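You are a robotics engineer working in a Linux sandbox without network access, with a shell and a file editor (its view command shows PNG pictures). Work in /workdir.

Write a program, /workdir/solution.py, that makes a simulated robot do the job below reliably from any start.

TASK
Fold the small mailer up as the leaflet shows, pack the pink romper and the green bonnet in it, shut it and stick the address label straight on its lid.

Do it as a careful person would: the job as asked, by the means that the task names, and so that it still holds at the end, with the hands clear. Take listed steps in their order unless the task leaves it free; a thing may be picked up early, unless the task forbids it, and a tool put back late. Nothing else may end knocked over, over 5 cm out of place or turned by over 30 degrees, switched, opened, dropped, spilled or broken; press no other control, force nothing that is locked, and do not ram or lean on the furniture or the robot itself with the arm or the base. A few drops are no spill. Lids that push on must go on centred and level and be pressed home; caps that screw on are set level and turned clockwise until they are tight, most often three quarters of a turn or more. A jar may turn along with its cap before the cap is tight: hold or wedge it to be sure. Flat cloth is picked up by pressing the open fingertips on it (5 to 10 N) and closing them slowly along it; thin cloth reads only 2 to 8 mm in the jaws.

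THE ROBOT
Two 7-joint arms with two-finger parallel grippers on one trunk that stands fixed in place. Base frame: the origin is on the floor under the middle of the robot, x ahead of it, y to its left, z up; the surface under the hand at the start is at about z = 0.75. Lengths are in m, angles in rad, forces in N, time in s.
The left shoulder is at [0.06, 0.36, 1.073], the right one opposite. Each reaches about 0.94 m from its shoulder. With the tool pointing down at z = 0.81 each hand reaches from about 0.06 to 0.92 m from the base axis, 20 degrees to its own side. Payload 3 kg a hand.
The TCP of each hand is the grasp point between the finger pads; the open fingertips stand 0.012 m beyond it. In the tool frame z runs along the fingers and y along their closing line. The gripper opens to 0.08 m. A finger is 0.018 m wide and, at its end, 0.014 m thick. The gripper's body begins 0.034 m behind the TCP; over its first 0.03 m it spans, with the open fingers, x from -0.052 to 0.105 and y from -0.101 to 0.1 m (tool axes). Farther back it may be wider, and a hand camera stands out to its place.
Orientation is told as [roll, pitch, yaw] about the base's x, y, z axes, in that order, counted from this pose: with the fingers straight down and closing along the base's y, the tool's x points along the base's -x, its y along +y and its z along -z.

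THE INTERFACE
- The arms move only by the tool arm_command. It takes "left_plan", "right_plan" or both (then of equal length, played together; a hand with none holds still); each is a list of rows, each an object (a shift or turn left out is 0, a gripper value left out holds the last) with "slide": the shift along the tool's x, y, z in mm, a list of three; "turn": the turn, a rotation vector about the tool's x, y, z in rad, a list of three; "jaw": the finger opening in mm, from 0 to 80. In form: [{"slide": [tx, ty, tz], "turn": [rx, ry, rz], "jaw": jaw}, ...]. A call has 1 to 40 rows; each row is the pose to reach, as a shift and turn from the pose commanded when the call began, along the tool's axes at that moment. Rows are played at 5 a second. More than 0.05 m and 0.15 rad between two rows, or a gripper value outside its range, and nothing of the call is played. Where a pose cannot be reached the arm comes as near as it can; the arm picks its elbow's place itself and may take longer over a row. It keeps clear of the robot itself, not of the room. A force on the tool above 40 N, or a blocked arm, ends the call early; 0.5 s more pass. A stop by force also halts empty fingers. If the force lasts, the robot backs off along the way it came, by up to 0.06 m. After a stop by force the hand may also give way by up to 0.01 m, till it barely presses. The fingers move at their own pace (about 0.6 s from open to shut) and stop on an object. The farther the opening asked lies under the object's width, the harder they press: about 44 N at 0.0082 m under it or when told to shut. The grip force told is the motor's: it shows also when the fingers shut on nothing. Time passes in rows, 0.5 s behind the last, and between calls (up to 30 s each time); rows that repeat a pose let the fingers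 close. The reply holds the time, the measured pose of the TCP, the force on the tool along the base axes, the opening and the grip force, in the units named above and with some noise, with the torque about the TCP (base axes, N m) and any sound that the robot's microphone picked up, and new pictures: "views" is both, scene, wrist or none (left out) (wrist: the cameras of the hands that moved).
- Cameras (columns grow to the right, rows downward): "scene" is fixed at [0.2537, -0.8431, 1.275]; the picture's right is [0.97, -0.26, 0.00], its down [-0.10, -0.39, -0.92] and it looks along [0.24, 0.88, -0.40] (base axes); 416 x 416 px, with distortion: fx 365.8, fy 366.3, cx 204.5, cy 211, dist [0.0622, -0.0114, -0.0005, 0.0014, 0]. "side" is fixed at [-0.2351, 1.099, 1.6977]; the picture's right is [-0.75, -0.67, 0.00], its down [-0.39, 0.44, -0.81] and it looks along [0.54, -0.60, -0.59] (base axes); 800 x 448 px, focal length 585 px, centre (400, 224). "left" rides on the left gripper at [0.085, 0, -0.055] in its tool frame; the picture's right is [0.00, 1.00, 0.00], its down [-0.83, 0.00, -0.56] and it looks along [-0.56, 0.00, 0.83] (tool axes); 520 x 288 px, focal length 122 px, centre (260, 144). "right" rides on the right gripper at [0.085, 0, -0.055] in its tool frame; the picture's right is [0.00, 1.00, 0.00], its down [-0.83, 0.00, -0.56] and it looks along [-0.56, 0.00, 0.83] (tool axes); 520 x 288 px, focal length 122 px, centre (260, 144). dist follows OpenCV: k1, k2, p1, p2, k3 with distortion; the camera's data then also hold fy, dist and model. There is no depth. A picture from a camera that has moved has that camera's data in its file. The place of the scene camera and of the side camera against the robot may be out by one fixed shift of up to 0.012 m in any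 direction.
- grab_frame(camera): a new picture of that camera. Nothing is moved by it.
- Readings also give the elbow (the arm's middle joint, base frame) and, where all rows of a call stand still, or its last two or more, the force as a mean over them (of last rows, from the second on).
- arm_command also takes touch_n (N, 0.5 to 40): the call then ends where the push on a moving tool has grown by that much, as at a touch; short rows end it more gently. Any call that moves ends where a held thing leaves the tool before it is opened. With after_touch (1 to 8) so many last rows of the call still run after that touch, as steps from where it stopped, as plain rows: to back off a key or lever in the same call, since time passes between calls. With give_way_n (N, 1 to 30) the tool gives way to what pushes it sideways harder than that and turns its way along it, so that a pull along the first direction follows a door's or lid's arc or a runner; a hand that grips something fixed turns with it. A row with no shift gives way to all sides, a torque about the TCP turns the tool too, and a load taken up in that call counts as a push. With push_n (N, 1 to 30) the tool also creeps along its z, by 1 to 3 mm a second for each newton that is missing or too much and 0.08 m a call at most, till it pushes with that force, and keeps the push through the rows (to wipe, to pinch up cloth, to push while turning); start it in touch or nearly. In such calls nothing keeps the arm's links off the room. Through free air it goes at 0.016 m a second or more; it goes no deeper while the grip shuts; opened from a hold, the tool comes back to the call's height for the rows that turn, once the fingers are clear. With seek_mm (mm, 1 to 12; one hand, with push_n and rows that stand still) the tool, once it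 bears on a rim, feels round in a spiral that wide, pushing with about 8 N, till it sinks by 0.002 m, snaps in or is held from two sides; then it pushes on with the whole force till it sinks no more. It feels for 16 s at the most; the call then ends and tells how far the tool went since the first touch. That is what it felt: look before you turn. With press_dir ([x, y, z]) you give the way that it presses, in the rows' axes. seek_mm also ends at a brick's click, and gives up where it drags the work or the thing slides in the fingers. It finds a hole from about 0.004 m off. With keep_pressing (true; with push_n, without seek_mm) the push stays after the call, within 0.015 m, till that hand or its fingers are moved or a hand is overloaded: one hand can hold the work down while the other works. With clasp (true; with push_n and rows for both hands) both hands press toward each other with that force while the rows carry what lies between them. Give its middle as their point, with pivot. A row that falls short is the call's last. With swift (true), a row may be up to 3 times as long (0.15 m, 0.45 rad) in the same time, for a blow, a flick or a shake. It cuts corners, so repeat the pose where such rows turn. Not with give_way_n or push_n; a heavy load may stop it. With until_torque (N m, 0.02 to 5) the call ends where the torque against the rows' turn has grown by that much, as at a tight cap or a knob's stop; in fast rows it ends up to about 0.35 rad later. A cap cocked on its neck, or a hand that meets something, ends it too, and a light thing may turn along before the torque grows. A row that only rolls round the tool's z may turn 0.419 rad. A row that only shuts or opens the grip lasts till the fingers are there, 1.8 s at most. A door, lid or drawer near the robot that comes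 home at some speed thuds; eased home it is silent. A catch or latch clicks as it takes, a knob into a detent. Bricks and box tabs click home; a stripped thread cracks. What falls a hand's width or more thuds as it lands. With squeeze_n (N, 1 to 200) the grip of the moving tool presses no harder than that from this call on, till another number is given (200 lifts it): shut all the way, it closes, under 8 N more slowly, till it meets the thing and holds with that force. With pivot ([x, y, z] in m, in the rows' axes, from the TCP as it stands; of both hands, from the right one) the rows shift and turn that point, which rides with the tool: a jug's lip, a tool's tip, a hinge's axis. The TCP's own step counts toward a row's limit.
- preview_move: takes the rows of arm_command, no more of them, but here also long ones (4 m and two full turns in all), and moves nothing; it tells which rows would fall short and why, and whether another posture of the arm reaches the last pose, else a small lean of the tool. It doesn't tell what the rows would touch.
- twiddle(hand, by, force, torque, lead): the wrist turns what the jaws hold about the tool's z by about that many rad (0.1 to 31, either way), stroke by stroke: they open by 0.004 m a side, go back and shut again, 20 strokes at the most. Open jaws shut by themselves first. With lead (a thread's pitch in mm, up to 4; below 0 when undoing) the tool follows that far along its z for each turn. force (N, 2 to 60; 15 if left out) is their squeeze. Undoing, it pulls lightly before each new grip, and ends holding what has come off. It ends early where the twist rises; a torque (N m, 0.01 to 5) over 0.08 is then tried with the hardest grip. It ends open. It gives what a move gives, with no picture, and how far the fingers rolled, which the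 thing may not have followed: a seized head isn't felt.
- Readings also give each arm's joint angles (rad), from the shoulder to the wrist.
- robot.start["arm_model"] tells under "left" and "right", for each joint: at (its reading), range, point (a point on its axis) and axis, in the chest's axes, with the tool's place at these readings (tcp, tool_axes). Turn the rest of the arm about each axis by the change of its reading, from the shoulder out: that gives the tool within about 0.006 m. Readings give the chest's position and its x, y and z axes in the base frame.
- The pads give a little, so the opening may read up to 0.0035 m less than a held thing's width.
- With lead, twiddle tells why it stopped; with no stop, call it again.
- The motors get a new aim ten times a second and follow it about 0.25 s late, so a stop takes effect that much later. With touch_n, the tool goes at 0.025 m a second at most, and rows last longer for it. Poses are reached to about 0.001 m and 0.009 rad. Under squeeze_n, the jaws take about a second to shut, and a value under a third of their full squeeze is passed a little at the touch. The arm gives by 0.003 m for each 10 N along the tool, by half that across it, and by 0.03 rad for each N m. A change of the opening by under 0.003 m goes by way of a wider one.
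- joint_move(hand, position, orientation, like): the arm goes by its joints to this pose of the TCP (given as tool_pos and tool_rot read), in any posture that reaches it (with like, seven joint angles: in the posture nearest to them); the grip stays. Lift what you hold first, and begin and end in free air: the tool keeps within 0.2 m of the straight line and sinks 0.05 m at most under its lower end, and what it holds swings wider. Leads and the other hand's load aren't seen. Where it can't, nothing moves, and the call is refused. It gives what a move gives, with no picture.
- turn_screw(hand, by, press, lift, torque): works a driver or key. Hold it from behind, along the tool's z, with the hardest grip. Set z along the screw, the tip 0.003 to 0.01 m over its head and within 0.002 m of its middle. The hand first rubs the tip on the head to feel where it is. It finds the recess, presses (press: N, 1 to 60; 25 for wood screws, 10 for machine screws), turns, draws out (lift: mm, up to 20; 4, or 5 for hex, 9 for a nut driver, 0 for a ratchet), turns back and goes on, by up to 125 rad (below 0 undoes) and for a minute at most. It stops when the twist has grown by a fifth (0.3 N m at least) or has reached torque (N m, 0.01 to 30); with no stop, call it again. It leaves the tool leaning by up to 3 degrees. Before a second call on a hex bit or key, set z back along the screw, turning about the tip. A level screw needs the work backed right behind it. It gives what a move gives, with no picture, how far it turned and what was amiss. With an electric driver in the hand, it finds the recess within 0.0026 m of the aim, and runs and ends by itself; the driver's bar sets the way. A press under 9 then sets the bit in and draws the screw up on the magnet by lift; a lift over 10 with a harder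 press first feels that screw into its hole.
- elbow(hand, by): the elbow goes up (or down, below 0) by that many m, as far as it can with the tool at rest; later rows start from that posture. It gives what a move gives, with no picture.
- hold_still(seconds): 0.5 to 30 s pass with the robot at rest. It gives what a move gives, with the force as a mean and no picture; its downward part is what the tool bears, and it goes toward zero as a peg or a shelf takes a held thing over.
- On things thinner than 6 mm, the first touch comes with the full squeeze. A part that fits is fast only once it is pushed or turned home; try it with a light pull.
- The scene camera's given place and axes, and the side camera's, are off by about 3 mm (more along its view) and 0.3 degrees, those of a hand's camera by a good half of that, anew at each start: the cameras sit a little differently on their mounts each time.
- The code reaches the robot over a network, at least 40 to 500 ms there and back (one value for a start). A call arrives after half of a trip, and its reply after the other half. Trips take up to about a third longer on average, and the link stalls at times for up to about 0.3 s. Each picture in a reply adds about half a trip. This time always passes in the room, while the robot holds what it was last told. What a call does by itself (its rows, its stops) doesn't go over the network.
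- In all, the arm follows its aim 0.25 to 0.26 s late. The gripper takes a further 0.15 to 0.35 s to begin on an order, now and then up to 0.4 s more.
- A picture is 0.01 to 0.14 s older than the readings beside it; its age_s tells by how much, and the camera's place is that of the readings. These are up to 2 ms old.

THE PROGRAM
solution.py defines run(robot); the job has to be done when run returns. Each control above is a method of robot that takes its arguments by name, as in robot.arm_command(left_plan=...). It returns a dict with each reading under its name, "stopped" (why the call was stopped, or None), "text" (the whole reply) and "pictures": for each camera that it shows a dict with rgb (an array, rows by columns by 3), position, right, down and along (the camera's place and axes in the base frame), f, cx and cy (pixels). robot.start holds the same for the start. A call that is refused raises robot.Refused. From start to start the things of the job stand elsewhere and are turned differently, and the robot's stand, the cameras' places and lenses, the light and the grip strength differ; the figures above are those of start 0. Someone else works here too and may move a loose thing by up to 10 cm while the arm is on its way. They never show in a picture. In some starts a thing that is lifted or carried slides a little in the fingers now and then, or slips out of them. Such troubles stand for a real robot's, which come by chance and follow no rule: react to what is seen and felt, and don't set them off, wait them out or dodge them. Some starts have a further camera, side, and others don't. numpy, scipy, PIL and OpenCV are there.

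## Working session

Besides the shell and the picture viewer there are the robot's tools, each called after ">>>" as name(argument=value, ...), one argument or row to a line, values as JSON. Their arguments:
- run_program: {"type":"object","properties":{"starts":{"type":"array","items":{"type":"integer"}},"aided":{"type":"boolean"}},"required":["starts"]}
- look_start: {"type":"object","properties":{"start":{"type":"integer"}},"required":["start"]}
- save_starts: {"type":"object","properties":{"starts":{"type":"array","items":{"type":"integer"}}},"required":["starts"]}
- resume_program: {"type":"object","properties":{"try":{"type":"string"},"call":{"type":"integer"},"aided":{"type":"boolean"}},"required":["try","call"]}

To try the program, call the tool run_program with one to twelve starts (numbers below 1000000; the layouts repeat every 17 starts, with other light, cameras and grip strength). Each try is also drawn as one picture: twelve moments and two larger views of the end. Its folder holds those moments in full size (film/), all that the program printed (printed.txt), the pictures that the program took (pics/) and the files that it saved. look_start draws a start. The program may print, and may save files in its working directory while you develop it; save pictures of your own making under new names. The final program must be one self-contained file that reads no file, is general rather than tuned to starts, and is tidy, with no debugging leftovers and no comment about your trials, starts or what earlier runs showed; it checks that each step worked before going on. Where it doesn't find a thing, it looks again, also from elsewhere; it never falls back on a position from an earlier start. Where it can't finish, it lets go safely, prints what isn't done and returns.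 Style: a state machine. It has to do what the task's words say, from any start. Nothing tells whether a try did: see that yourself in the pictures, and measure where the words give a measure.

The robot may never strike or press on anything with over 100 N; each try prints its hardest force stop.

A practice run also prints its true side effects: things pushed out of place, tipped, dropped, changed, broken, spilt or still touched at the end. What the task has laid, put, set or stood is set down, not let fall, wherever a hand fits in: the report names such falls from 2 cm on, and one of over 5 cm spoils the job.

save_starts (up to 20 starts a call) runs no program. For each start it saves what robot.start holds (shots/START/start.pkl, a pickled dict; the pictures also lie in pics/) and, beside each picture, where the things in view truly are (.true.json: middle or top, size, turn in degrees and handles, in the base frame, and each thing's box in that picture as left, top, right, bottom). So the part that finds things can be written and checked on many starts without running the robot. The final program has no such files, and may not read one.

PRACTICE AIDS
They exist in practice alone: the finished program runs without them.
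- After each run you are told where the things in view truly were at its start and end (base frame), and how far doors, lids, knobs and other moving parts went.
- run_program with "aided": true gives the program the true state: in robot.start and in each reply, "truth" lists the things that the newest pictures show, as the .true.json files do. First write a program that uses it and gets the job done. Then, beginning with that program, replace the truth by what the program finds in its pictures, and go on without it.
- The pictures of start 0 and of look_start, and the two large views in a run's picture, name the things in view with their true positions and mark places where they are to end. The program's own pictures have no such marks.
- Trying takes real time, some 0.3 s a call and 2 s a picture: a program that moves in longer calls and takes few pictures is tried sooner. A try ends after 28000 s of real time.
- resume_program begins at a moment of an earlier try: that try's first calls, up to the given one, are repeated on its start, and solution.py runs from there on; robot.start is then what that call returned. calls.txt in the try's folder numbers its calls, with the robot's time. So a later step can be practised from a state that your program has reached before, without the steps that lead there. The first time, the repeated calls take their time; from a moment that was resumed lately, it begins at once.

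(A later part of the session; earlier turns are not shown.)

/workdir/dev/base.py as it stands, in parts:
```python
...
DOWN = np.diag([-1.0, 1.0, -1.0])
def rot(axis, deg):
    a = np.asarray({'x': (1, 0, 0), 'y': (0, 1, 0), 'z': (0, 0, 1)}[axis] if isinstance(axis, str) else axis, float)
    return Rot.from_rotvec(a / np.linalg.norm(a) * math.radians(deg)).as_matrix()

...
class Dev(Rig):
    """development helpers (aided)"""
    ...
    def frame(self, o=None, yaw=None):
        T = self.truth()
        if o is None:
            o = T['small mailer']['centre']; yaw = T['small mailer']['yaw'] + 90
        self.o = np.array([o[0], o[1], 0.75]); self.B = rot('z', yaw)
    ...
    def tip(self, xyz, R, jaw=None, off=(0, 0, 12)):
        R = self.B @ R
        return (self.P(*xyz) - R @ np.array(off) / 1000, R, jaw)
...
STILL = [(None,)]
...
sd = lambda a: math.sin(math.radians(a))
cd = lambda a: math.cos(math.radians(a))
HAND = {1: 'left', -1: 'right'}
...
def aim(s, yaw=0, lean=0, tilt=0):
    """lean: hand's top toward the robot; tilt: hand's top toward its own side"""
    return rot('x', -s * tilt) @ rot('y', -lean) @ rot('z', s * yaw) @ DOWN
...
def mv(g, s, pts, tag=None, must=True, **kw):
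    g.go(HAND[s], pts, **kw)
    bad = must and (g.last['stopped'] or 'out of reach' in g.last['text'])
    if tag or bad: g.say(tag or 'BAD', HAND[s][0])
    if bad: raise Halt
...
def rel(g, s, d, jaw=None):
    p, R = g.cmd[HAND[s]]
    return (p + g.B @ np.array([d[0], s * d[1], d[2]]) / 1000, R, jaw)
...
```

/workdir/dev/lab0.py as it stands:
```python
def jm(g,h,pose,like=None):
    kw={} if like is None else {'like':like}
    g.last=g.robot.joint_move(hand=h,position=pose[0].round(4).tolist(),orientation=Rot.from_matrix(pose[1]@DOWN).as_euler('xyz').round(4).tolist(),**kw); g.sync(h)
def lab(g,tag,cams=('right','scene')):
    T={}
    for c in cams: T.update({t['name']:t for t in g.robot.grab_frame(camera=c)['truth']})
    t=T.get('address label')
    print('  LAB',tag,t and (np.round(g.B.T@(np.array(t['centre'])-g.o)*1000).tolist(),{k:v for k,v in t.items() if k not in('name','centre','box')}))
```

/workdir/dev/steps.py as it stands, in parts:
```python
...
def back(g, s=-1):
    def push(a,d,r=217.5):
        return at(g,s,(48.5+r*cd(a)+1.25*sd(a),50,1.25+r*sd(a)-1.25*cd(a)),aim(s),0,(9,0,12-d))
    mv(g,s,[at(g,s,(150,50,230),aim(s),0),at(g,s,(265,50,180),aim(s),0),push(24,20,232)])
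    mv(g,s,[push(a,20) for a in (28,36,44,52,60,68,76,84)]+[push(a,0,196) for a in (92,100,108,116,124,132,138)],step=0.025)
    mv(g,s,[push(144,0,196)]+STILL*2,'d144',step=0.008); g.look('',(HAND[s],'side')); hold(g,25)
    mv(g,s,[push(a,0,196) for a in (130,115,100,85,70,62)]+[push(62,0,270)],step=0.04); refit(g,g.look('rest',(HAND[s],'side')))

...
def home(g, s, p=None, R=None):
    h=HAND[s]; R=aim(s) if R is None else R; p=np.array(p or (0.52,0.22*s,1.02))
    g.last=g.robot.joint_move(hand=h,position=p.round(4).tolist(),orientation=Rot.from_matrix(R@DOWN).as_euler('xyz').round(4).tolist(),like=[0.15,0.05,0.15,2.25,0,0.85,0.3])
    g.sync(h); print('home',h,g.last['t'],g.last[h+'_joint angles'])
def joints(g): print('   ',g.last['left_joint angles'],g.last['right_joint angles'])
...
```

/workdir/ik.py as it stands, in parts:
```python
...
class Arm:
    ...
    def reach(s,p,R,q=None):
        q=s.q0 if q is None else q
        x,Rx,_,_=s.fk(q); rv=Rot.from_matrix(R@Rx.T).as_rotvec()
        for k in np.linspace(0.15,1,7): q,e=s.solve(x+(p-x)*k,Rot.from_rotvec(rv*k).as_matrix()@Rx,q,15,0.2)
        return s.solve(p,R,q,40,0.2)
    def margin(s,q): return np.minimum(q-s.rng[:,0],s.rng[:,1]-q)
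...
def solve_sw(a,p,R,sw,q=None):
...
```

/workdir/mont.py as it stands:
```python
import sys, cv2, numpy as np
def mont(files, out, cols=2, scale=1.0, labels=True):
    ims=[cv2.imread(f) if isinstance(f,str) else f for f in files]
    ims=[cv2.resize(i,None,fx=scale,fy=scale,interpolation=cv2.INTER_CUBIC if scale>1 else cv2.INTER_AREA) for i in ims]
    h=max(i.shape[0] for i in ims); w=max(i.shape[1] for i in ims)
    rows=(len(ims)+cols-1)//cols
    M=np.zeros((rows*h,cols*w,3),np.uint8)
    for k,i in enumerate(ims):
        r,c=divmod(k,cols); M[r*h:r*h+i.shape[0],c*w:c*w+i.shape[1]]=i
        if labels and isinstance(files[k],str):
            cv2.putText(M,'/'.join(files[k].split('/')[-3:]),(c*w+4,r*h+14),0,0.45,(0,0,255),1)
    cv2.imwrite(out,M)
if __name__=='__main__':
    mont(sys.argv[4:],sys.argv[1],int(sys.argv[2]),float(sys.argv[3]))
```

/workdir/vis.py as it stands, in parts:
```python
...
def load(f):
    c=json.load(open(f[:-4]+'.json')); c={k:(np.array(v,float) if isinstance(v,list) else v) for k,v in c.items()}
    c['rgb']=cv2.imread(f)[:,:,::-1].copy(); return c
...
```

View /workdir/start0/pics/000_scene.png

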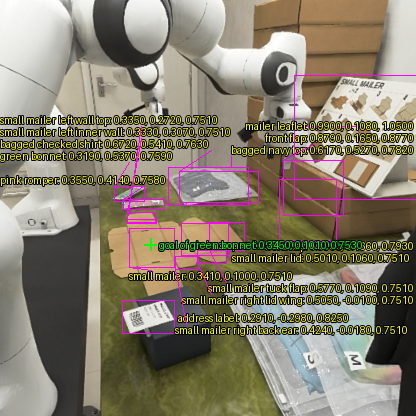

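View /workdir/start0/pics/000_side.png

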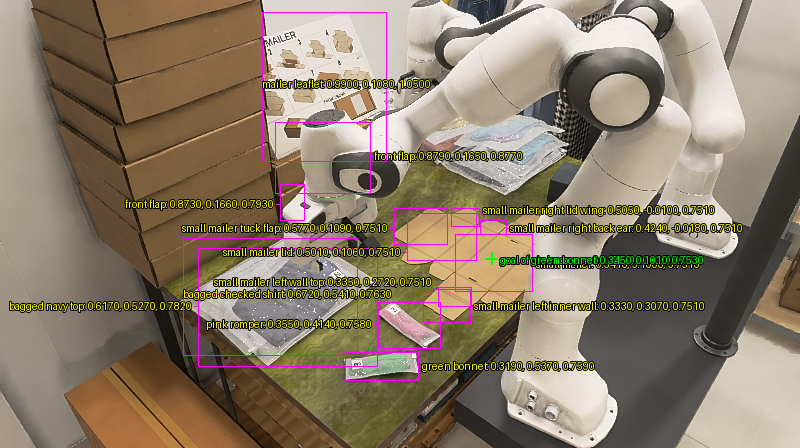

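```bash
cd /workdir && cat clear.py | head -70; ls runs/054/pics | head; cat > t15.py <<'E'
exec(open('/workdir/ik.py').read())
L={0:(.291,-.298,10),10:(.293,-.284,19),2:(.356,-.254,-6),7:(.372,-.328,14),11:(.381,-.283,13),3:(.355,-.489,7),4:(.356,-.429,14),8:(.387,-.438,-14),14:(.357,-.414,-8),9:(.458,-.452,9),13:(.526,-.362,4),5:(.547,-.46,0),1:(.585,-.407,-21)}
def pose(l,az,lean,roll):
    B=rot('z',l[2]); R=B@rot('z',az)@rot('y',-lean)@rot('z',roll)@DOWN
    return np.array([l[0],l[1],0.75])+B@np.array([-30,-az/4,76])/1000-R@[0,0,0.012],R
H=np.array([0.15,0.05,0.15,2.25,0,0.85,0.3])
for n,l in L.items():
    out=[]
    for s in (1,-1):
        for az in (-45,-25,0,25,45):
            if s==1 and az>0: continue
            best=None
            for roll in (90,-90):
                p,R=pose(l,az,40,roll)
                q,e=ARM[s].reach(p,R,H.copy()); m=ARM[s].margin(q)
                if e<1 and m.min()>0.06: out.append('%s%+d/%d:%.2f'%(HAND[s][0],az,roll,m.min()))
    print(n,l,' '.join(out))
E
python3 t15.py
```

```text
exec(open('/workdir/dev/base.py').read()); exec(open('/workdir/dev/model.py').read())
def _box(x0,x1,y0,y1,z0,z1,s=4):
    ax=[np.linspace(a,b,max(2,int(abs(b-a)/s)+1)) for a,b in ((x0,x1),(y0,y1),(z0,z1))]
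    G=np.stack(np.meshgrid(*ax,indexing='ij'),-1); m=np.ones(G.shape[:3],bool); m[1:-1,1:-1,1:-1]=False
    return G[m]
def _cyl(r,z0,z1):
    a,z=np.meshgrid(np.linspace(0,6.283,50),np.arange(z0,z1,6.)); return np.stack([r*np.cos(a),r*np.sin(a),z],-1).reshape(-1,3)
_palm=_box(-1,1,-101,101,-105,-34,0.2)[::1] if False else None
def _mk():
    p=_box(-20,20,-101,101,-105,-34); p[:,0]*=1+0.55*np.clip((-34-p[:,2])/60,0,1)*(1-0.8*(np.abs(p[:,1])/101)**1)
    cam=_box(-15,15,-15,15,-14,14)@rot('y',-34).T+[95,0,-66]
    rod=np.linspace([35,0,-92],[85,0,-72],20); rod=np.vstack([rod+[0,a,b] for a in(-4,4) for b in(-4,4)])
    pil=_box(30,98,-22,22,-140,-108)@rot('z',-135).T
    return dict(palm=p,blk=_box(-52,-30,-18,18,-79,-42),cam=np.vstack([cam,rod]),l7=_cyl(45,-155,-105),pilot=pil,l6=_cyl(55,-290,-155))
_BODY=_mk()
def hand_pts(jaw):
    d=dict(_BODY)
    for s,n in((1,'f+'),(-1,'f-')):
        t=_box(-9,9,0,15,-5,12,2); u=_box(-10,10,0,15,-34,-5,2); u[:,1]+=11*np.clip((-5-u[:,2])/19,0,1)
        for q,k in((t,'tip'),(u,'fin')):
            q=q.copy(); q[:,1]=s*(q[:,1]+jaw/2); d[k+n[1]]=q
    return d
def poly_d(P,poly):
    A=np.array(poly,float); Bv=np.roll(A,-1,0); E=Bv-A; D=P[:,None,:]-A
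    t=np.clip((D*E).sum(-1)/(E*E).sum(-1),0,1); d=np.linalg.norm(D-t[...,None]*E,axis=-1).min(1)
    c=((A[:,1]>P[:,None,1])!=(Bv[:,1]>P[:,None,1]))&(P[:,None,0]<A[:,0]+(P[:,None,1]-A[:,1])*E[:,0]/np.where(E[:,1]==0,1e-9,E[:,1]))
    return np.where(c.sum(1)%2==1,0,d)
def clearance(tip,R,jaw,angles,off=(0,0,12),lim=8,boxes=(),skip=()):
    """tip: box-frame place of tool point off. returns {(part,panel): mm} under lim"""
    F=panel_frames(angles); out={}
    for n,q in hand_pts(jaw).items():
        W=(q-np.array(off))@R.T+np.array(tip)
        if W[:,2].min()<lim and n[:3]!='tip': out[(n,'table')]=W[:,2].min()
        for bn,lo,hi in boxes:
            d=np.linalg.norm(np.maximum(0,np.maximum(np.array(lo)-W,W-np.array(hi))),axis=1).min()
            if d<lim+8: out[(n,bn)]=d
        for pn,(Rp,t) in F.items():
            if pn in skip: continue
            L=(W-t)@Rp; dz=np.maximum(0,np.abs(L[:,2]-1.25)-1.25); m=dz<lim
            if not m.any(): continue
            d=np.hypot(poly_d(L[m,:2],PANELS[pn][3]),dz[m]).min()
            if d<lim: out[(n,pn)]=d
    return out
def show(tag,*a,**k):
    print(tag,' '.join('%s/%s:%.0f'%(p[0],p[1].replace(' ','_'),d) for p,d in sorted(clearance(*a,**k).items(),key=lambda x:x[1])))
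FEEDER=[('feeder',(-110,-460,0),(110,-285,77))]
0 (0.291, -0.298, 10) l-45/90:0.33 l-45/-90:1.05 l-25/-90:1.00 l+0/-90:0.88 r-45/-90:0.12
10 (0.293, -0.284, 19) l-45/90:0.10 l-45/-90:1.06 l-25/-90:0.99 l+0/-90:0.85 r-45/-90:0.09
2 (0.356, -0.254, -6) l-45/90:0.20 l-45/-90:0.84 l-25/90:0.46 l-25/-90:1.07 l+0/-90:1.05 r-45/90:0.11 r-25/-90:0.24
7 (0.372, -0.328, 14) l-45/90:0.26 l-45/-90:0.94 l-25/-90:0.88 l+0/-90:0.72
11 (0.381, -0.283, 13) l-45/90:0.41 l-45/-90:1.04 l-25/-90:0.99 l+0/-90:0.86
3 (0.355, -0.489, 7) l-45/-90:0.43 r+0/90:0.17 r+25/90:0.09 r+25/-90:0.07 r+45/90:0.07 r+45/-90:0.16
4 (0.356, -0.429, 14) l-45/-90:0.67 l-25/-90:0.54 r+0/90:0.10 r+25/90:0.14 r+45/-90:0.09
8 (0.387, -0.438, -14) l-45/90:0.59 l-45/-90:0.65 l-25/90:0.18 l-25/-90:0.65 l+0/-90:0.52 r-45/90:0.06 r+25/90:0.14 r+25/-90:0.06 r+45/-90:0.06
14 (0.357, -0.414, -8) l-45/90:0.49 l-45/-90:0.76 l-25/90:0.09 l-25/-90:0.74 l+0/-90:0.61 r-45/-90:0.10 r+25/90:0.08
9 (0.458, -0.452, 9) l-45/90:0.06 l-45/-90:0.44 r-45/90:0.26 r-25/90:0.12 r+0/90:0.19 r+0/-90:0.27 r+25/90:0.21 r+25/-90:0.28 r+45/90:0.22 r+45/-90:0.35
13 (0.526, -0.362, 4) l-45/90:0.43 l-45/-90:0.68 l-25/-90:0.65 l+0/-90:0.43 r-45/90:0.41 r-45/-90:0.18 r-25/90:0.43 r+0/90:0.21 r+0/-90:0.18 r+25/90:0.35 r+25/-90:0.42 r+45/90:0.27 r+45/-90:0.43
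5 (0.547, -0.46, 0) r-45/90:0.50 r-25/90:0.23 r+0/90:0.26 r+0/-90:0.24 r+25/90:0.10 r+25/-90:0.51 r+45/90:0.40 r+45/-90:0.54
1 (0.585, -0.407, -21) l-45/90:0.44 l-45/-90:0.31 l-25/90:0.37 l-25/-90:0.36 r-45/90:0.65 r-25/90:0.60 r-25/-90:0.30 r+0/90:0.39 r+25/90:0.27 r+25/-90:0.19 r+45/90:0.08 r+45/-90:0.60ls: cannot access 'runs/054/pics': No such file or directory
```

```bash
cd /workdir && tail -22 runs/056_start16/solution.py; cat runs/056_start16/printed.txt | cut -c1-260; ls runs | tr '\n' ' '; ls runs/054_*/pics | head -8; python3 - <<'E'
import json
for t in json.load(open('/workdir/shots/9/pics/000_scene.true.json'))['things']:
    if 'label' in t['name'] or 'lid'==t['name'][-3:] or 'romper' in t['name']: print(t)
E
```

```text
def run(robot):
    g=Dev(robot); T={}
    for c in ('scene','right'): T.update({t['name']:t for t in robot.grab_frame(camera=c)['truth']})
    t=T['address label']; g.frame(t['centre'],t['yaw']+90); s=-1; h='right'
    az,lean={-111:(0,55),-94:(70,56),-90:(0,20),-98:(0,38)}[round(t['yaw'])]
    R=rot('z',-az)@rot('y',-lean)@rot('z',90)@DOWN
    p0=np.array([-25,0,76.]) if az==0 else np.array([-28,17,76.])
    P=lambda d,jaw=None: g.tip(p0+np.array(d),R,jaw)
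    back=-R[:,2]; J=34 if lean>30 else 44
    try:
        home(g,s,(0.56,-0.35,1.02)); jm(g,h,P(back*70+[0,0,30]))
        mv(g,s,[P(back*50,J)]+STILL*2); mv(g,s,[P((0,0,0),J)]+STILL*2,'at',step=0.008); joints(g); lab(g,'at',('right',))
        mv(g,s,[P((0,0,1),J*.75),P((0,0,2),J*.5),P((0,0,3),J*.25),P((0,0,3),0)]+STILL*4,'closed',must=False); lab(g,'closed')
        mv(g,s,[P((0,0,25))]+STILL*2,'up25',step=0.004,must=False); lab(g,'up25')
        mv(g,s,[P((5,0,100))]+STILL*5,'up100',step=0.006,must=False); lab(g,'up100')
        m=T['small mailer']; g.frame(m['centre'],m['yaw']+90); p0=p0+[40,-20,0]
        mv(g,s,[P((0,-150,100)),P((0,0,60))]+STILL*3,'over',step=0.025,must=False); lab(g,'over')
        z=max(2.5+15*sd(lean)+3,101*sd(lean)-46*cd(lean)+6); print('z',z)
        mv(g,s,[P((0,0,z-76))]+STILL*3,'down',step=0.005,must=False); lab(g,'down')
        mv(g,s,[(None,None,20)]+STILL*4,'open',must=False); lab(g,'open')
        mv(g,s,[P(back*40+[0,0,z-76])]+STILL*3,'back',step=0.005,must=False); lab(g,'back')
    except Halt: print('halted')
home right 1.5 [0.07, -0.082, -0.049, 2.306, -0.005, 0.916, 0.023]
at t=9 r(-25.3 -0.1 76.2) F(-0.7 -0.8 0.7) w34.1 g0
    [0.136, -0.363, 0.148, 2.539, 0.065, 0.962, 0.237] [1.382, -1.382, -1.85, 2.618, -2.391, 0.984, -0.274]
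  LAB at ([0.0, 0.0, 75.0], {'size': [0.06, 0.08, 0.0], 'yaw': -98.0, 'tilt': 0, 'foot_top_z': [0.824, 0.826]})
closed t=11 r(-24.7 0.1 83.0) F(2.2 -0.2 9.7) w3.1 g16
  LAB closed ([-1.0, -0.0, 91.0], {'size': [0.06, 0.08, 0.0], 'yaw': -98.0, 'tilt': 38, 'foot_top_z': [0.825, 0.858]})
up25 t=14 r(-25.0 -0.3 100.4) F(0.4 -0.5 -0.2) w0.4 g10
  LAB up25 ([2.0, -1.0, 92.0], {'size': [0.06, 0.08, 0.0], 'yaw': -98.0, 'tilt': 23, 'foot_top_z': [0.825, 0.859]})
up100 t=18 r(-20.2 -0.6 176.0) F(0.1 -0.2 -0.2) w0.4 g10
  LAB up100 ([-4.0, -1.0, 152.0], {'size': [0.06, 0.08, 0.0], 'yaw': -98.0, 'tilt': 55, 'foot_top_z': [0.87, 0.935]})
over t=23 r(13.7 -20.5 135.2) F(0.2 0.5 -0.7) w0.4 g10
  LAB over ([30.0, -21.0, 111.0], {'size': [0.06, 0.08, 0.0], 'yaw': -88.0, 'tilt': 56, 'foot_top_z': [0.829, 0.894]})
z 31.933314341982282
down t=28 r(14.4 -20.8 31.5) F(0.3 0.4 -0.7) w0.4 g9
  LAB down ([41.0, -20.0, 22.0], {'size': [0.06, 0.08, 0.0], 'yaw': -88.0, 'tilt': 26, 'foot_top_z': [0.753, 0.79]})
open t=30 r(14.4 -20.8 31.4) F(-0.4 0.0 0.0) w20.6 g0
  LAB open ([34.0, -21.0, 19.0], {'size': [0.06, 0.08, 0.0], 'yaw': -89.0, 'tilt': 18, 'foot_top_z': [0.753, 0.784]})
back t=34 r(-9.1 -20.3 62.6) F(0.4 -0.1 -0.2) w20.7 g0
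  LAB back ([-1.0, -24.0, 39.0], {'size': [0.06, 0.08, 0.0], 'yaw': -98.0, 'tilt': 84, 'foot_top_z': [0.76, 0.818]})
002_start0 003_start0 004_start9 005_start9 006_start9 007_start9 008_start9 009_start9 010_start9 011_start9 012_start9 013_start9 014_start9 015_start9 016_start9 017_start9 018_start9 019_start9 020_start9 021_start9 022_start9 023_start9 024_start9 025_start9 026_start9 027_start9 028_start9 029_start9 030_start9 031_start9 032_start9 033_start9 034_start9 035_start9 036_start9 037_start9 038_start9 039_start9 040_start9 041_start9 042_start9 043_start9 044_start9 045_start9 046_start9 047_start9 048_start9 049_start9 050_start9 051_start9 052_start9 053_start9 054_start9 055_start0 055_start1 055_start3 055_start9 056_start1 056_start15 056_start16 056_start5 057_start1 057_start15 057_start5 322_scene.json
322_scene.png
325_left.json
325_left.png
327_left.json
327_left.png
329_left.json
329_left.png
{'name': 'pink romper', 'centre': [0.526, 0.274, 0.758], 'size': [0.148, 0.053, 0.017], 'yaw': 7.0, 'tilt': 0, 'foot_top_z': [0.75, 0.767], 'box': [124, 194, 163, 210]}
{'name': 'address label', 'centre': [0.458, -0.452, 0.825], 'size': [0.06, 0.08, 0.0], 'yaw': -81.0, 'tilt': 0, 'foot_top_z': [0.824, 0.826], 'box': [222, 305, 274, 344]}
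```

```bash
cd /workdir && cat > t16.py <<'E'
exec(open('/workdir/ik.py').read())
L={0:(.291,-.298,10),10:(.293,-.284,19),2:(.356,-.254,-6),7:(.372,-.328,14),11:(.381,-.283,13),3:(.355,-.489,7),4:(.356,-.429,14),8:(.387,-.438,-14),12:(.389,-.432,-2),14:(.357,-.414,-8),9:(.458,-.452,9),13:(.526,-.362,4),5:(.547,-.46,0),1:(.585,-.407,-21),16:(.568,-.405,-8),'box':(.555,-.04,0),'boxn':(.5,-.04,0)}
def pose(l,az,pitch,roll):
    B=rot('z',l[2]); R=B@rot('y',pitch)@rot('z',az)@rot('y',-90)@rot('z',roll)@DOWN
    return np.array([l[0],l[1],0.75])+B@np.array([-30,0,76])/1000-R@[0,0,0.012],R
H=np.array([0.15,0.05,0.15,2.25,0,0.85,0.3])
for n,l in L.items():
    out=[]
    for s,azs in ((1,(-15,-25,-35)),(-1,(15,25,35,-25))):
        for az in azs:
            for roll in (90,-90):
                p,R=pose(l,az,46 if n not in('box','boxn') else 35,roll)
                q,e=ARM[s].reach(p,R,H.copy()); m=ARM[s].margin(q)
                if e<1 and m.min()>0.12: out.append('%s%+d/%d:%.2f'%(HAND[s][0],az,roll,m.min()))
    print(n,l,' '.join(out))
for s in (1,-1):
  for yaw in (-180,180):
    q=H.copy()
    for k in np.linspace(0,1,7):
        R=aim(s,yaw*k,-25*k); q,e=ARM[s].reach(np.array([.585,-0.04,.84]),R,q)
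    print(s,yaw,q.round(2),round(e,1),ARM[s].margin(q).min().round(2))
E
python3 t16.py
```

```text
0 (0.291, -0.298, 10) l-15/-90:0.97 l-25/-90:1.01 l-35/-90:0.80
10 (0.293, -0.284, 19) l-15/-90:0.95 l-25/-90:0.97 l-35/-90:0.79
2 (0.356, -0.254, -6) l-15/90:0.12 l-15/-90:1.09 l-25/-90:0.76 l-35/90:0.17 l-35/-90:0.39
7 (0.372, -0.328, 14) l-15/-90:0.85 l-25/-90:0.90 l-35/-90:0.91
11 (0.381, -0.283, 13) l-15/-90:0.96 l-25/-90:1.00 l-35/90:0.20 l-35/-90:0.81
3 (0.355, -0.489, 7) l-25/-90:0.23 l-35/-90:0.43 r+15/90:0.25 r+25/-90:0.12 r+35/-90:0.22
4 (0.356, -0.429, 14) l-15/-90:0.45 l-25/-90:0.60 l-35/-90:0.66 r+35/-90:0.15
8 (0.387, -0.438, -14) l-15/-90:0.65 l-25/90:0.18 l-25/-90:0.66 l-35/90:0.38 l-35/-90:0.63
12 (0.389, -0.432, -2) l-15/-90:0.60 l-25/-90:0.66 l-35/-90:0.67
14 (0.357, -0.414, -8) l-15/-90:0.73 l-25/-90:0.76 l-35/90:0.24 l-35/-90:0.76 r+35/-90:0.12
9 (0.458, -0.452, 9) l-25/-90:0.32 l-35/-90:0.43 r+15/90:0.15 r+15/-90:0.25 r+25/90:0.15 r+25/-90:0.29 r+35/90:0.27 r+35/-90:0.37
13 (0.526, -0.362, 4) l-15/-90:0.64 l-25/-90:0.67 l-35/90:0.33 l-35/-90:0.66 r+15/90:0.23 r+15/-90:0.39 r+25/90:0.13 r+25/-90:0.38 r+35/-90:0.40 r-25/90:0.37
5 (0.547, -0.46, 0) r+15/90:0.39 r+15/-90:0.48 r+25/90:0.31 r+25/-90:0.49 r+35/-90:0.53 r-25/90:0.36
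1 (0.585, -0.407, -21) l-15/90:0.17 l-15/-90:0.36 l-25/90:0.35 l-25/-90:0.33 l-35/90:0.38 l-35/-90:0.23 r+15/90:0.15 r+15/-90:0.15 r+25/90:0.18 r+25/-90:0.26 r+35/-90:0.52 r-25/90:0.59 r-25/-90:0.46
16 (0.568, -0.405, -8) l-15/-90:0.39 l-25/-90:0.42 l-35/90:0.32 l-35/-90:0.37 r+15/90:0.24 r+15/-90:0.31 r+25/-90:0.50 r+35/90:0.23 r+35/-90:0.50 r-25/90:0.51
box (0.555, -0.04, 0) l-15/-90:0.45 r+15/90:0.24 r-25/90:0.87
boxn (0.5, -0.04, 0) l-15/-90:0.51 l-25/-90:0.18 r+15/90:0.31 r-25/90:0.76
1 -180 [ 0.09  1.    0.71  1.35 -0.34  1.34 -2.36] 0.0 0.73
1 180 [ 1.57  1.68 -1.61  1.79  1.49  1.98  2.06] 309.9 0.02
-1 -180 [-0.12  0.9   0.78  1.58 -0.38  1.27 -2.41] 0.0 0.82
-1 180 [ 1.5   1.71 -1.81  1.84  1.67  2.27  2.06] 236.1 0.02
```

```bash
cd /workdir && cat > t17.py <<'E'
exec(open('/workdir/t16.py').read().split('for n,l in')[0])
rng=np.random.default_rng(0)
def best(s,p,R):
    a=ARM[s]; out=[]
    for sw in (0,20,40,60):
        b=None
        for q5 in (-2.2,-0.8,0.8,2.2):
            for q7 in (-2.2,0.3):
                q,e=solve_sw(a,p,R,sw,np.array([0.3-sw/60,0.3,sw/40,2.2,q5,0.6,q7]))
                if e<1:
                    m=min(a.margin(q).min(),abs(q[5])+0.1)
                    if b is None or m>b[0]: b=(m,q)
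        if b and b[0]>0.1: out.append('sw%d %.2f %s'%(sw,b[0],b[1].round(1).tolist()))
    return ' | '.join(out)
for s,az in ((1,-15),(1,-35),(-1,0),(-1,25),(-1,-25)):
    for roll in (90,-90):
        print(HAND[s],az,roll,best(s,*pose(L['box'],az,35,roll)))
E
time python3 t17.py
```

```text
left -15 90 sw0 0.45 [0.8, 0.5, 0.0, 2.2, -2.4, 0.6, -1.8] | sw20 0.43 [0.1, 0.6, 0.7, 2.2, -2.4, 0.8, -2.1] | sw40 0.37 [-0.3, 0.8, 1.0, 2.3, -2.5, 1.0, -2.3] | sw60 0.26 [-0.5, 1.2, 1.2, 2.3, -2.6, 1.1, -2.6]
left -15 -90 sw0 0.45 [0.8, 0.5, 0.0, 2.2, -2.4, 0.6, 1.4] | sw20 0.43 [0.1, 0.6, 0.7, 2.2, -2.4, 0.8, 1.1] | sw40 0.37 [-0.3, 0.8, 1.0, 2.3, -2.5, 1.0, 0.8] | sw60 0.26 [-0.5, 1.2, 1.2, 2.3, -2.6, 1.1, 0.6]
left -35 90 
left -35 -90 
right 0 90 sw0 0.73 [0.7, 0.4, -0.0, 2.3, -2.1, 0.7, 1.1] | sw20 0.67 [-0.0, 0.5, 0.7, 2.3, -2.2, 0.9, 0.9] | sw40 0.55 [-0.4, 0.8, 1.1, 2.4, -2.3, 1.2, 0.8] | sw60 0.41 [-0.6, 1.1, 1.2, 2.4, -2.5, 1.4, 0.6]
right 0 -90 sw0 0.73 [0.7, 0.4, -0.0, 2.3, -2.1, 0.7, -2.0] | sw20 0.67 [-0.0, 0.5, 0.7, 2.3, -2.2, 0.9, -2.2] | sw40 0.56 [-0.4, 0.8, 1.1, 2.4, -2.3, 1.2, -2.4] | sw60 0.41 [-0.6, 1.1, 1.2, 2.4, -2.5, 1.4, -2.6]
right 25 90 
right 25 -90 
right -25 90 sw0 0.87 [0.8, 0.5, -0.0, 2.2, -1.5, 1.0, 0.7] | sw20 0.87 [0.3, 0.6, 0.6, 2.2, -1.7, 1.3, 0.7] | sw40 0.86 [-0.1, 0.9, 1.0, 2.2, -1.9, 1.6, 0.7] | sw60 0.58 [-0.3, 1.1, 1.2, 2.2, -2.1, 1.8, 0.6]
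right -25 -90 sw0 0.87 [0.8, 0.5, -0.0, 2.2, -1.5, 1.0, -2.4] | sw20 0.87 [0.3, 0.6, 0.6, 2.2, -1.7, 1.3, -2.4] | sw40 0.86 [-0.1, 0.9, 1.0, 2.2, -1.9, 1.6, -2.5] | sw60 0.58 [-0.3, 1.1, 1.2, 2.2, -2.1, 1.8, -2.6]
real	0m32.089s
user	0m31.349s
sys	0m0.076s
```

```bash
cd /workdir
cat > dev/lab1.py <<'E'
AZ=-37.0
def labR(s,lean): return rot('z',AZ)@rot('y',-lean)@rot('z',-90*s)@DOWN
DIAG=np.array([cd(AZ),sd(AZ),0]); CORNER=np.array([-40,30,0.])
def rear(g,s,along,z,lean,J): return g.tip(CORNER+along*DIAG+[0,0,z],labR(s,lean),J,(0,-s*J/2,12))
def fore(g,s,along,z,lean,J): return g.tip(CORNER+along*DIAG+[0,0,z],labR(s,lean),J,(0,s*(J/2+15),12))
def take(g,s):
    P=lambda a,z,J,lean=42: rear(g,s,a,z,lean,J); cams=(HAND[s],'scene')
    mv(g,s,[P(-10,200,36,20),P(-26,110,36),P(-17,88,36)]+STILL); joints(g)
    mv(g,s,[P(10,58,36)]+STILL*2,'at',step=0.012); lab(g,'at',cams[:1])
    mv(g,s,[P(10,62,26),P(10,66,26)]+STILL*3,'touch',must=False); lab(g,'touch',cams[:1])
    mv(g,s,[P(10,72,18),P(10,78,9),P(10,84,0)]+STILL*4,'closed',must=False); lab(g,'closed',cams[:1])
    mv(g,s,[P(10,110,0),P(14,190,0,22)]+STILL*3,'up',step=0.015,must=False); lab(g,'up',cams)
def lay(g,s,top,depth=15):
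    L=100-depth; cams=(HAND[s],'scene')
    P=lambda x,h,J=0,lean=22: rear(g,s,100-x,top+h,lean,J)
    mv(g,s,[P(32,130),P(32,L+2)]+STILL*2,'over'); joints(g); lab(g,'over',cams)
    path=[(0.375,0.927),(0.50,0.86),(0.62,0.765),(0.72,0.65),(0.80,0.52),(0.862,0.367),(0.906,0.25),(0.955,0.12)]
    mv(g,s,[P(x*L,h*L) for x,h in path[:4]]+STILL*2,'mid',step=0.008); lab(g,'mid',cams[:1])
    mv(g,s,[P(x*L,h*L) for x,h in path[4:]]+STILL*2,'down',step=0.008); lab(g,'down',cams)
    x=path[-1][0]*L
    mv(g,s,[P(x,11,12),P(x,11,24),P(x,12,36,12),P(x,14,36,0),P(x,14,36,-10)]+STILL*2,'open',must=False); lab(g,'open',cams[:1])
    mv(g,s,[P(x,0,36,-10)],'touch',must=False,touch_n=3,step=0.003)
    mv(g,s,STILL*4,'pressed',push_n=10,must=False); lab(g,'pressed',cams[:1])
    p,R=g.cmd[HAND[s]]; back=lambda J: (p-R@[0,s*(J-36)/2000,0]+R@[0,0,0.003],R,J)
    for J in (46,56,66,78): mv(g,s,[back(J)]+STILL*3,'J%d'%J,must=False)
    lab(g,'peeled',cams)
    mv(g,s,[rel(g,s,(0,0,30)),rel(g,s,(0,0,100))]+STILL,'off',step=0.015,must=False); lab(g,'off',cams)
E
cat > dev/e23.py <<'E'
def run(robot):
    g=Dev(robot); T={}
    for c in ('scene','right'): T.update({t['name']:t for t in robot.grab_frame(camera=c)['truth']})
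    t=T['address label']; s=1 if t['centre'][0]<0.5 else -1
    try:
        home(g,1,(0.52,0.22 if s==1 else 0.4,1.05)); home(g,-1,(0.52,-0.25,1.05))
        if s==1: mv(g,-1,[(np.array([0.55,-0.66,1.12]),)])
        g.frame(t['centre'],t['yaw']+90); take(g,s)
        m=T['small mailer']; g.frame(m['centre'],m['yaw']+90); g.frame(g.P(160 if s==1 else 0,0,0),m['yaw']+90); lay(g,s,2.5)
    except Halt: print('halted')
E
cat dev/base.py dev/steps.py dev/steps2.py dev/lab0.py dev/lab1.py dev/e23.py > solution.py; python3 - <<'E'
import numpy as np
from scipy.integrate import solve_ivp
from scipy.optimize import brentq
th0=np.radians(68)
for te in (60,50,40,30,20,10,0.01):
    te=np.radians(te); u=np.linspace(0,1,20001)[1:]; th=te+(th0-te)*u*u; w=2*u/np.sqrt(np.sin(th)-np.sin(te))
    print(round((w*np.cos(th)).sum()/w.sum(),3),round((w*np.sin(th)).sum()/w.sum(),3))
E
```

```text
0.458 0.888
0.554 0.827
0.64 0.754
0.716 0.67
0.778 0.576
0.828 0.474
0.862 0.367
```

>>> run_program(
  starts=[0,3,5],
  aided=true,
)

```text
start 0: the program ran to its end; ended at 12 s after 6 calls; force stops 0; side effects: none; picture: runs/058_start0/film.png
truly, at the start (base frame, m): small mailer middle [0.341, 0.1, 0.751], turned -88.0 degrees; pink romper middle [0.355, 0.414, 0.758], turned -3.0 degrees; small mailer inside top [0.345, 0.101, 0.753], turned -88.0 degrees; green bonnet middle [0.319, 0.537, 0.759], turned 48.0 degrees; address label middle [0.291, -0.298, 0.825], turned -80.0 degrees; bagged navy top middle [0.617, 0.527, 0.782], turned -88.0 degrees; small mailer tuck flap middle [0.577, 0.109, 0.751], turned to -0.0 degrees (shut 90.0, open 0.0); front flap middle [0.879, 0.165, 0.877], turned to 0.0 degrees (shut 0.0, open 90.0); small mailer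 right lid wing middle [0.505, -0.01, 0.751], turned to 0.0 degrees (shut 90.0, open 0.0); mailer leaflet middle [0.99, 0.108, 1.05], turned -90.0 degrees; small mailer lid middle [0.501, 0.106, 0.751], turned to -0.0 degrees (shut 90.0, open 0.0); bagged checked shirt middle [0.672, 0.541, 0.763], turned -89.0 degrees; front flap middle [0.873, 0.166, 0.793], turned to 0.0 degrees (shut 0.0, open 90.0); small mailer left inner wall middle [0.333, 0.307, 0.751], turned to -0.0 degrees (shut 90.0, open 0.0); small mailer right back ear middle [0.424, -0.018, 0.751], turned to 0.0 degrees (shut 90.0, open 0.0); small mailer left wall top middle [0.335, 0.272, 0.751], turned to -0.0 degrees (shut 90.0, open 0.0)
truly, at the end (base frame, m): small mailer middle [0.341, 0.1, 0.751], turned -88.0 degrees; pink romper middle [0.355, 0.414, 0.758], turned -3.0 degrees; small mailer inside top [0.345, 0.101, 0.753], turned -88.0 degrees; green bonnet middle [0.319, 0.537, 0.759], turned 48.0 degrees; address label middle [0.291, -0.298, 0.825], turned -80.0 degrees; label feeder middle [0.334, -0.291, 0.787], turned -80.0 degrees; small mailer right inner wall middle [0.348, -0.106, 0.751], turned to -0.0 degrees (shut 90.0, open 0.0); houndstooth skirt middle [0.59, -0.879, 0.95], turned 89.0 degrees; small mailer right wall top middle [0.347, -0.071, 0.751], turned to -0.0 degrees (shut 90.0, open 0.0); small mailer right front ear middle [0.266, -0.023, 0.751], turned to -0.0 degrees (shut 90.0, open 0.0); small mailer right outer wall middle [0.346, -0.036, 0.751], turned to -0.0 degrees (shut 90.0, open 0.0); shirt on a hanger middle [0.708, -0.86, 0.897], turned 92.0 degrees; dress on a hanger middle [0.468, -0.885, 0.803], turned 87.0 degrees; small mailer right back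 ear middle [0.424, -0.018, 0.751], turned to 0.0 degrees (shut 90.0, open 0.0); bagged light blue top middle [0.579, -0.372, 0.798], turned -88.0 degrees; bagged grey top middle [0.579, -0.341, 0.783], turned -91.0 degrees
truly, parts that move: small mailer tuck flap turns from 90 (shut) to 0 (open) degrees: -0 at the start, -0 to -0 on the way, -0 at the end; front flap turns from 0 (shut) to 90 (open) degrees: 0 at the start, 0 to 0 on the way, 0 at the end; small mailer right lid wing turns from 90 (shut) to 0 (open) degrees: 0 at the start, 0 to 0 on the way, 0 at the end; small mailer lid turns from 90 (shut) to 0 (open) degrees: -0 at the start, -0 to -0 on the way, -0 at the end; front flap turns from 0 (shut) to 90 (open) degrees: 0 at the start, 0 to 0 on the way, 0 at the end; small mailer left inner wall turns from 90 (shut) to 0 (open) degrees: -0 at the start, -0 to -0 on the way, -0 at the end; small mailer right back ear turns from 90 (shut) to 0 (open) degrees: 0 at the start, 0 to 0 on the way, 0 at the end; small mailer left wall top turns from 90 (shut) to 0 (open) degrees: -0 at the start, -0 to -0 on the way, -0 at the end
home left 2.8 [0.332, -0.175, -0.035, 2.325, -0.009, 0.993, 0.302]
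home right 5.3 [0.265, -0.201, -0.031, 2.353, -0.003, 0.986, 0.234]
SHORT ['left hand out of reach, approached as far as the arm can: row 16 (row 16: the arm would meet the other arm; short by 0.012 m and 0.052 rad)']
BAD t=12 l(-38.7 28.2 190.6) F(-0.4 -0.1 0.0) w35.5 g0
halted

start 3: the program ran to its end; ended at 10 s after 6 calls; force stops 0; side effects: none; picture: runs/058_start3/film.png
truly, at the start (base frame, m): small mailer middle [0.397, -0.1, 0.751], turned -90.0 degrees; pink romper middle [0.43, 0.205, 0.758], turned 0.0 degrees; small mailer inside top [0.401, -0.1, 0.753], turned -90.0 degrees; green bonnet middle [0.431, 0.336, 0.759], turned -73.0 degrees; address label middle [0.355, -0.489, 0.825], turned -83.0 degrees; small mailer right lid wing middle [0.557, -0.216, 0.751], turned to 0.0 degrees (shut 90.0, open 0.0); small mailer right back ear middle [0.476, -0.221, 0.751], turned to 0.0 degrees (shut 90.0, open 0.0); bagged navy top middle [0.667, 0.327, 0.782], turned -88.0 degrees; small mailer right wall top middle [0.397, -0.272, 0.751], turned to -0.0 degrees (shut 90.0, open 0.0); small mailer right inner wall middle [0.397, -0.307, 0.751], turned to -0.0 degrees (shut 90.0, open 0.0); small mailer right outer wall middle [0.397, -0.236, 0.751], turned to -0.0 degrees (shut 90.0, open 0.0); small mailer left inner wall middle [0.397, 0.107, 0.751], turned to -0.0 degrees (shut 90.0, open 0.0); small mailer left back ear middle [0.476, 0.021, 0.751], turned to 0.0 degrees (shut 90.0, open 0.0); small mailer left lid wing middle [0.557, 0.016, 0.751], turned to 0.0 degrees (shut 90.0, open 0.0); small mailer left wall top middle [0.397, 0.072, 0.751], turned to -0.0 degrees (shut 90.0, open 0.0); small mailer lid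 middle [0.557, -0.1, 0.751], turned to -0.0 degrees (shut 90.0, open 0.0)
truly, at the end (base frame, m): small mailer middle [0.397, -0.1, 0.751], turned -90.0 degrees; pink romper middle [0.43, 0.205, 0.758], turned 0.0 degrees; small mailer inside top [0.401, -0.1, 0.753], turned -90.0 degrees; green bonnet middle [0.431, 0.336, 0.759], turned -73.0 degrees; address label middle [0.355, -0.489, 0.825], turned -83.0 degrees; label feeder middle [0.397, -0.483, 0.787], turned -83.0 degrees; small mailer right inner wall middle [0.397, -0.307, 0.751], turned to -0.0 degrees (shut 90.0, open 0.0); small mailer right wall top middle [0.397, -0.272, 0.751], turned to -0.0 degrees (shut 90.0, open 0.0); small mailer right outer wall middle [0.397, -0.236, 0.751], turned to -0.0 degrees (shut 90.0, open 0.0); small mailer right front ear middle [0.317, -0.221, 0.751], turned to -0.0 degrees (shut 90.0, open 0.0); small mailer right back ear middle [0.476, -0.221, 0.751], turned to 0.0 degrees (shut 90.0, open 0.0); bagged rainbow top middle [0.685, -0.612, 0.815], turned -93.0 degrees; bagged light blue top middle [0.629, -0.572, 0.798], turned -88.0 degrees; small mailer right lid wing middle [0.557, -0.216, 0.751], turned to 0.0 degrees (shut 90.0, open 0.0); bagged grey top middle [0.629, -0.541, 0.783], turned -91.0 degrees; small mailer front wall middle [0.316, -0.1, 0.751], turned to 0.0 degrees (shut 90.0, open 0.0)
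truly, parts that move: small mailer right lid wing turns from 90 (shut) to 0 (open) degrees: 0 at the start, 0 to 0 on the way, 0 at the end; small mailer right back ear turns from 90 (shut) to 0 (open) degrees: 0 at the start, 0 to 0 on the way, 0 at the end; small mailer right wall top turns from 90 (shut) to 0 (open) degrees: -0 at the start, -0 to -0 on the way, -0 at the end; small mailer right inner wall turns from 90 (shut) to 0 (open) degrees: -0 at the start, -0 to -0 on the way, -0 at the end; small mailer right outer wall turns from 90 (shut) to 0 (open) degrees: -0 at the start, -0 to -0 on the way, -0 at the end; small mailer left inner wall turns from 90 (shut) to 0 (open) degrees: -0 at the start, -0 to -0 on the way, -0 at the end; small mailer left back ear turns from 90 (shut) to 0 (open) degrees: 0 at the start, 0 to 0 on the way, 0 at the end; small mailer left lid wing turns from 90 (shut) to 0 (open) degrees: 0 at the start, 0 to 0 on the way, 0 at the end
home left 1.8 [0.243, -0.175, 0.051, 2.325, 0.012, 0.991, 0.284]
home right 2.8 [0.12, -0.199, 0.11, 2.353, 0.024, 0.988, 0.216]
SHORT ['left hand out of reach, approached as far as the arm can: row 16 (row 16: the arm would meet the other arm; short by 0.011 m and 0.035 rad)']
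BAD t=10 l(-5.7 94.2 212.9) F(0.1 -0.1 -0.9) w36.2 g0 STOP row 17 (left hand): the arm was blocked (arm near the other arm); the commanded pose is now the measured one
halted

start 5: the program ran to its end; ended at 38 s after 36 calls; force stops 1, the hardest at 40 N; side effects: none; picture: runs/058_start5/film.png
truly, at the start (base frame, m): small mailer middle [0.547, -0.1, 0.751], turned -90.0 degrees; pink romper middle [0.591, 0.241, 0.758], turned 6.0 degrees; small mailer inside top [0.551, -0.1, 0.753], turned -90.0 degrees; green bonnet middle [0.513, 0.367, 0.759], turned -85.0 degrees; address label middle [0.547, -0.46, 0.825], turned -90.0 degrees; small mailer right inner wall middle [0.547, -0.307, 0.751], turned to -0.0 degrees (shut 90.0, open 0.0); small mailer right wall top middle [0.547, -0.272, 0.751], turned to -0.0 degrees (shut 90.0, open 0.0); small mailer right back ear middle [0.626, -0.221, 0.751], turned to 0.0 degrees (shut 90.0, open 0.0); small mailer right outer wall middle [0.547, -0.236, 0.751], turned to -0.0 degrees (shut 90.0, open 0.0); label feeder middle [0.59, -0.46, 0.787], turned -90.0 degrees; small mailer right lid wing middle [0.707, -0.216, 0.751], turned to 0.0 degrees (shut 90.0, open 0.0); small mailer right front ear middle [0.467, -0.221, 0.751], turned to -0.0 degrees (shut 90.0, open 0.0); small mailer left inner wall middle [0.547, 0.107, 0.751], turned to -0.0 degrees (shut 90.0, open 0.0); bagged navy top middle [0.817, 0.327, 0.782], turned -88.0 degrees; small mailer left wall top middle [0.547, 0.072, 0.751], turned to -0.0 degrees (shut 90.0, open 0.0); small mailer left back ear middle [0.626, 0.021, 0.751], turned to 0.0 degrees (shut 90.0, open 0.0)
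truly, at the end (base frame, m): small mailer middle [0.555, -0.108, 0.752], turned -86.0 degrees; pink romper middle [0.591, 0.241, 0.758], turned 6.0 degrees; small mailer inside top [0.559, -0.107, 0.753], turned -86.0 degrees; green bonnet middle [0.513, 0.367, 0.759], turned -85.0 degrees; address label middle [0.553, -0.107, 0.754], turned -77.0 degrees; small mailer front wall middle [0.475, -0.114, 0.752], turned to 0.1 degrees (shut 90.0, open 0.0); small mailer left front ear middle [0.467, 0.007, 0.752], turned to 0.1 degrees (shut 90.0, open 0.0); small mailer left outer wall middle [0.545, 0.028, 0.752], turned to 0.0 degrees (shut 90.0, open 0.0); small mailer back wall middle [0.636, -0.101, 0.752], turned to 0.0 degrees (shut 90.0, open 0.0); small mailer left wall top middle [0.542, 0.064, 0.752], turned to 0.0 degrees (shut 90.0, open 0.0); small mailer left back ear middle [0.625, 0.019, 0.752], turned to 0.1 degrees (shut 90.0, open 0.0); small mailer right front ear middle [0.486, -0.235, 0.752], turned to 0.2 degrees (shut 90.0, open 0.0); small mailer right outer wall middle [0.566, -0.243, 0.752], turned to 0.1 degrees (shut 90.0, open 0.0); small mailer left inner wall middle [0.539, 0.098, 0.752], turned to 0.0 degrees (shut 90.0, open 0.0); small mailer right back ear middle [0.644, -0.222, 0.752], turned to 0.2 degrees (shut 90.0, open 0.0); small mailer lid middle [0.715, -0.095, 0.752], turned to -0.0 degrees (shut 90.0, open 0.0)
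truly, parts that move: small mailer right inner wall turns from 90 (shut) to 0 (open) degrees: -0 at the start, -0 to -0 on the way, -0 at the end; small mailer right wall top turns from 90 (shut) to 0 (open) degrees: -0 at the start, -0 to -0 on the way, -0 at the end; small mailer right back ear turns from 90 (shut) to 0 (open) degrees: 0 at the start, 0 to 0.2 on the way, 0.2 at the end; small mailer right outer wall turns from 90 (shut) to 0 (open) degrees: -0 at the start, -0 to 0.1 on the way, 0.1 at the end; small mailer right lid wing turns from 90 (shut) to 0 (open) degrees: 0 at the start, 0 to 0 on the way, 0 at the end; small mailer right front ear turns from 90 (shut) to 0 (open) degrees: -0 at the start, -0 to 0.2 on the way, 0.2 at the end; small mailer left inner wall turns from 90 (shut) to 0 (open) degrees: -0 at the start, -0 to -0 on the way, 0 at the end; small mailer left wall top turns from 90 (shut) to 0 (open) degrees: -0 at the start, -0 to -0 on the way, 0 at the end
-0.07] [-0.225, 0.105, 0.08, 2.609, -2.178, 0.407, 1.028]
at t=9 r(-21.2 15.5 69.3) F(0.3 -0.4 0.0) w35.8 g0
  LAB at ([0.0, 0.0, 75.0], {'size': [0.06, 0.08, 0.0], 'yaw': -90.0, 'tilt': 0, 'foot_top_z': [0.824, 0.826]})
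touch t=10 r(-24.1 17.4 74.0) F(-0.3 -0.4 0.8) w25.6 g0
  LAB touch ([0.0, 0.0, 76.0], {'size': [0.06, 0.08, 0.0], 'yaw': -90.0, 'tilt': 0, 'foot_top_z': [0.825, 0.828]})
closed t=13 r(-32.1 23.9 85.0) F(-2.5 -0.7 1.9) w0.2 g39
  LAB closed ([-15.0, 12.0, 93.0], {'size': [0.06, 0.08, 0.0], 'yaw': -75.0, 'tilt': 60, 'foot_top_z': [0.814, 0.873]})
up t=16 r(-27.5 22.2 190.3) F(0.5 -0.1 -0.3) w0.2 g39
  LAB up ([-20.0, 10.0, 153.0], {'size': [0.06, 0.08, 0.0], 'yaw': -117.0, 'tilt': 71, 'foot_top_z': [0.856, 0.95]})
over t=18 r(10.8 -11.4 90.8) F(-1.1 0.2 0.9) w0.2 g39
    [0.005, -0.23, -0.089, 2.384, -0.024, 0.99, -0.07] [0.185, 0.377, 0.318, 2.234, -0.939, 0.581, 0.358]
  LAB over ([18.0, -24.0, 53.0], {'size': [0.06, 0.08, 0.0], 'yaw': -117.0, 'tilt': 71, 'foot_top_z': [0.757, 0.85]})
mid t=21 r(-10.7 7.7 56.7) F(0.0 0.3 -0.1) w0.2 g39
  LAB mid ([8.0, -11.0, 35.0], {'size': [0.06, 0.08, 0.0], 'yaw': -101.0, 'tilt': 42, 'foot_top_z': [0.753, 0.816]})
down t=24 r(-22.7 17.4 23.4) F(1.9 -8.4 25.2) w0.3 g39
  LAB down ([5.0, 2.0, 18.0], {'size': [0.06, 0.08, 0.0], 'yaw': -77.0, 'tilt': 0, 'foot_top_z': [0.753, 0.783]})
open t=25 r(-19.1 16.2 20.7) F(0.0 -0.9 0.7) w36.0 g0 STOP row 3 (right hand): the force on the tool passed its limit at 40 N (the readings are from after the stop); the commande
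  LAB open ([1.0, -2.0, 12.0], {'size': [0.06, 0.08, 0.0], 'yaw': -77.0, 'tilt': 0, 'foot_top_z': [0.753, 0.771]})
touch t=28 r(-12.4 10.8 4.9) F(0.4 -0.5 0.7) w36.0 g0 STOP row 9 (right hand): the force on the tool changed by as much as was asked; the commanded pose now lies on the row's lin
pressed t=29 r(-12.1 10.8 4.4) F(-3.0 -2.3 10.4) w35.9 g0
  LAB pressed ([4.0, -7.0, 6.0], {'size': [0.06, 0.08, 0.0], 'yaw': -76.0, 'tilt': 0, 'foot_top_z': [0.753, 0.758]})
J46 t=31 r(-14.4 13.8 4.3) F(1.5 -2.3 14.8) w46.3 g0
J56 t=32 r(-17.0 16.1 4.1) F(1.9 -3.3 15.0) w56.6 g2
J66 t=34 r(-21.6 20.4 4.1) F(0.9 -1.0 14.8) w65.9 g0
J78 t=35 r(-26.6 24.2 4.1) F(0.9 -0.3 14.3) w78.1 g0
  LAB peeled ([7.0, -7.0, 4.0], {'size': [0.06, 0.08, 0.0], 'yaw': -77.0, 'tilt': 0, 'foot_top_z': [0.753, 0.754]})
off t=37 r(-30.2 23.4 98.0) F(-0.6 -0.4 -0.3) w77.7 g0
  LAB off ([6.0, -7.0, 4.0], {'size': [0.06, 0.08, 0.0], 'yaw': -77.0, 'tilt': 0, 'foot_top_z': [0.753, 0.754]})
```

```bash
cd /workdir && ls runs/058_start5/pics | grep png | tr '\n' ' '; python3 - <<'E'
import glob
from mont import mont
f=sorted(glob.glob('/workdir/runs/058_start5/pics/*right.png'))
mont(f[1:10],'/workdir/v/a.png',3,1.0)
E
```

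```text
000_left.png 000_right.png 000_scene.png 000_side.png 001_scene.png 002_right.png 008_right.png 010_right.png 013_right.png 015_right.png 016_scene.png 018_right.png 019_scene.png 021_right.png 024_right.png 025_scene.png 027_right.png 031_right.png 037_right.png 038_scene.png 040_right.png 041_scene.png 
```

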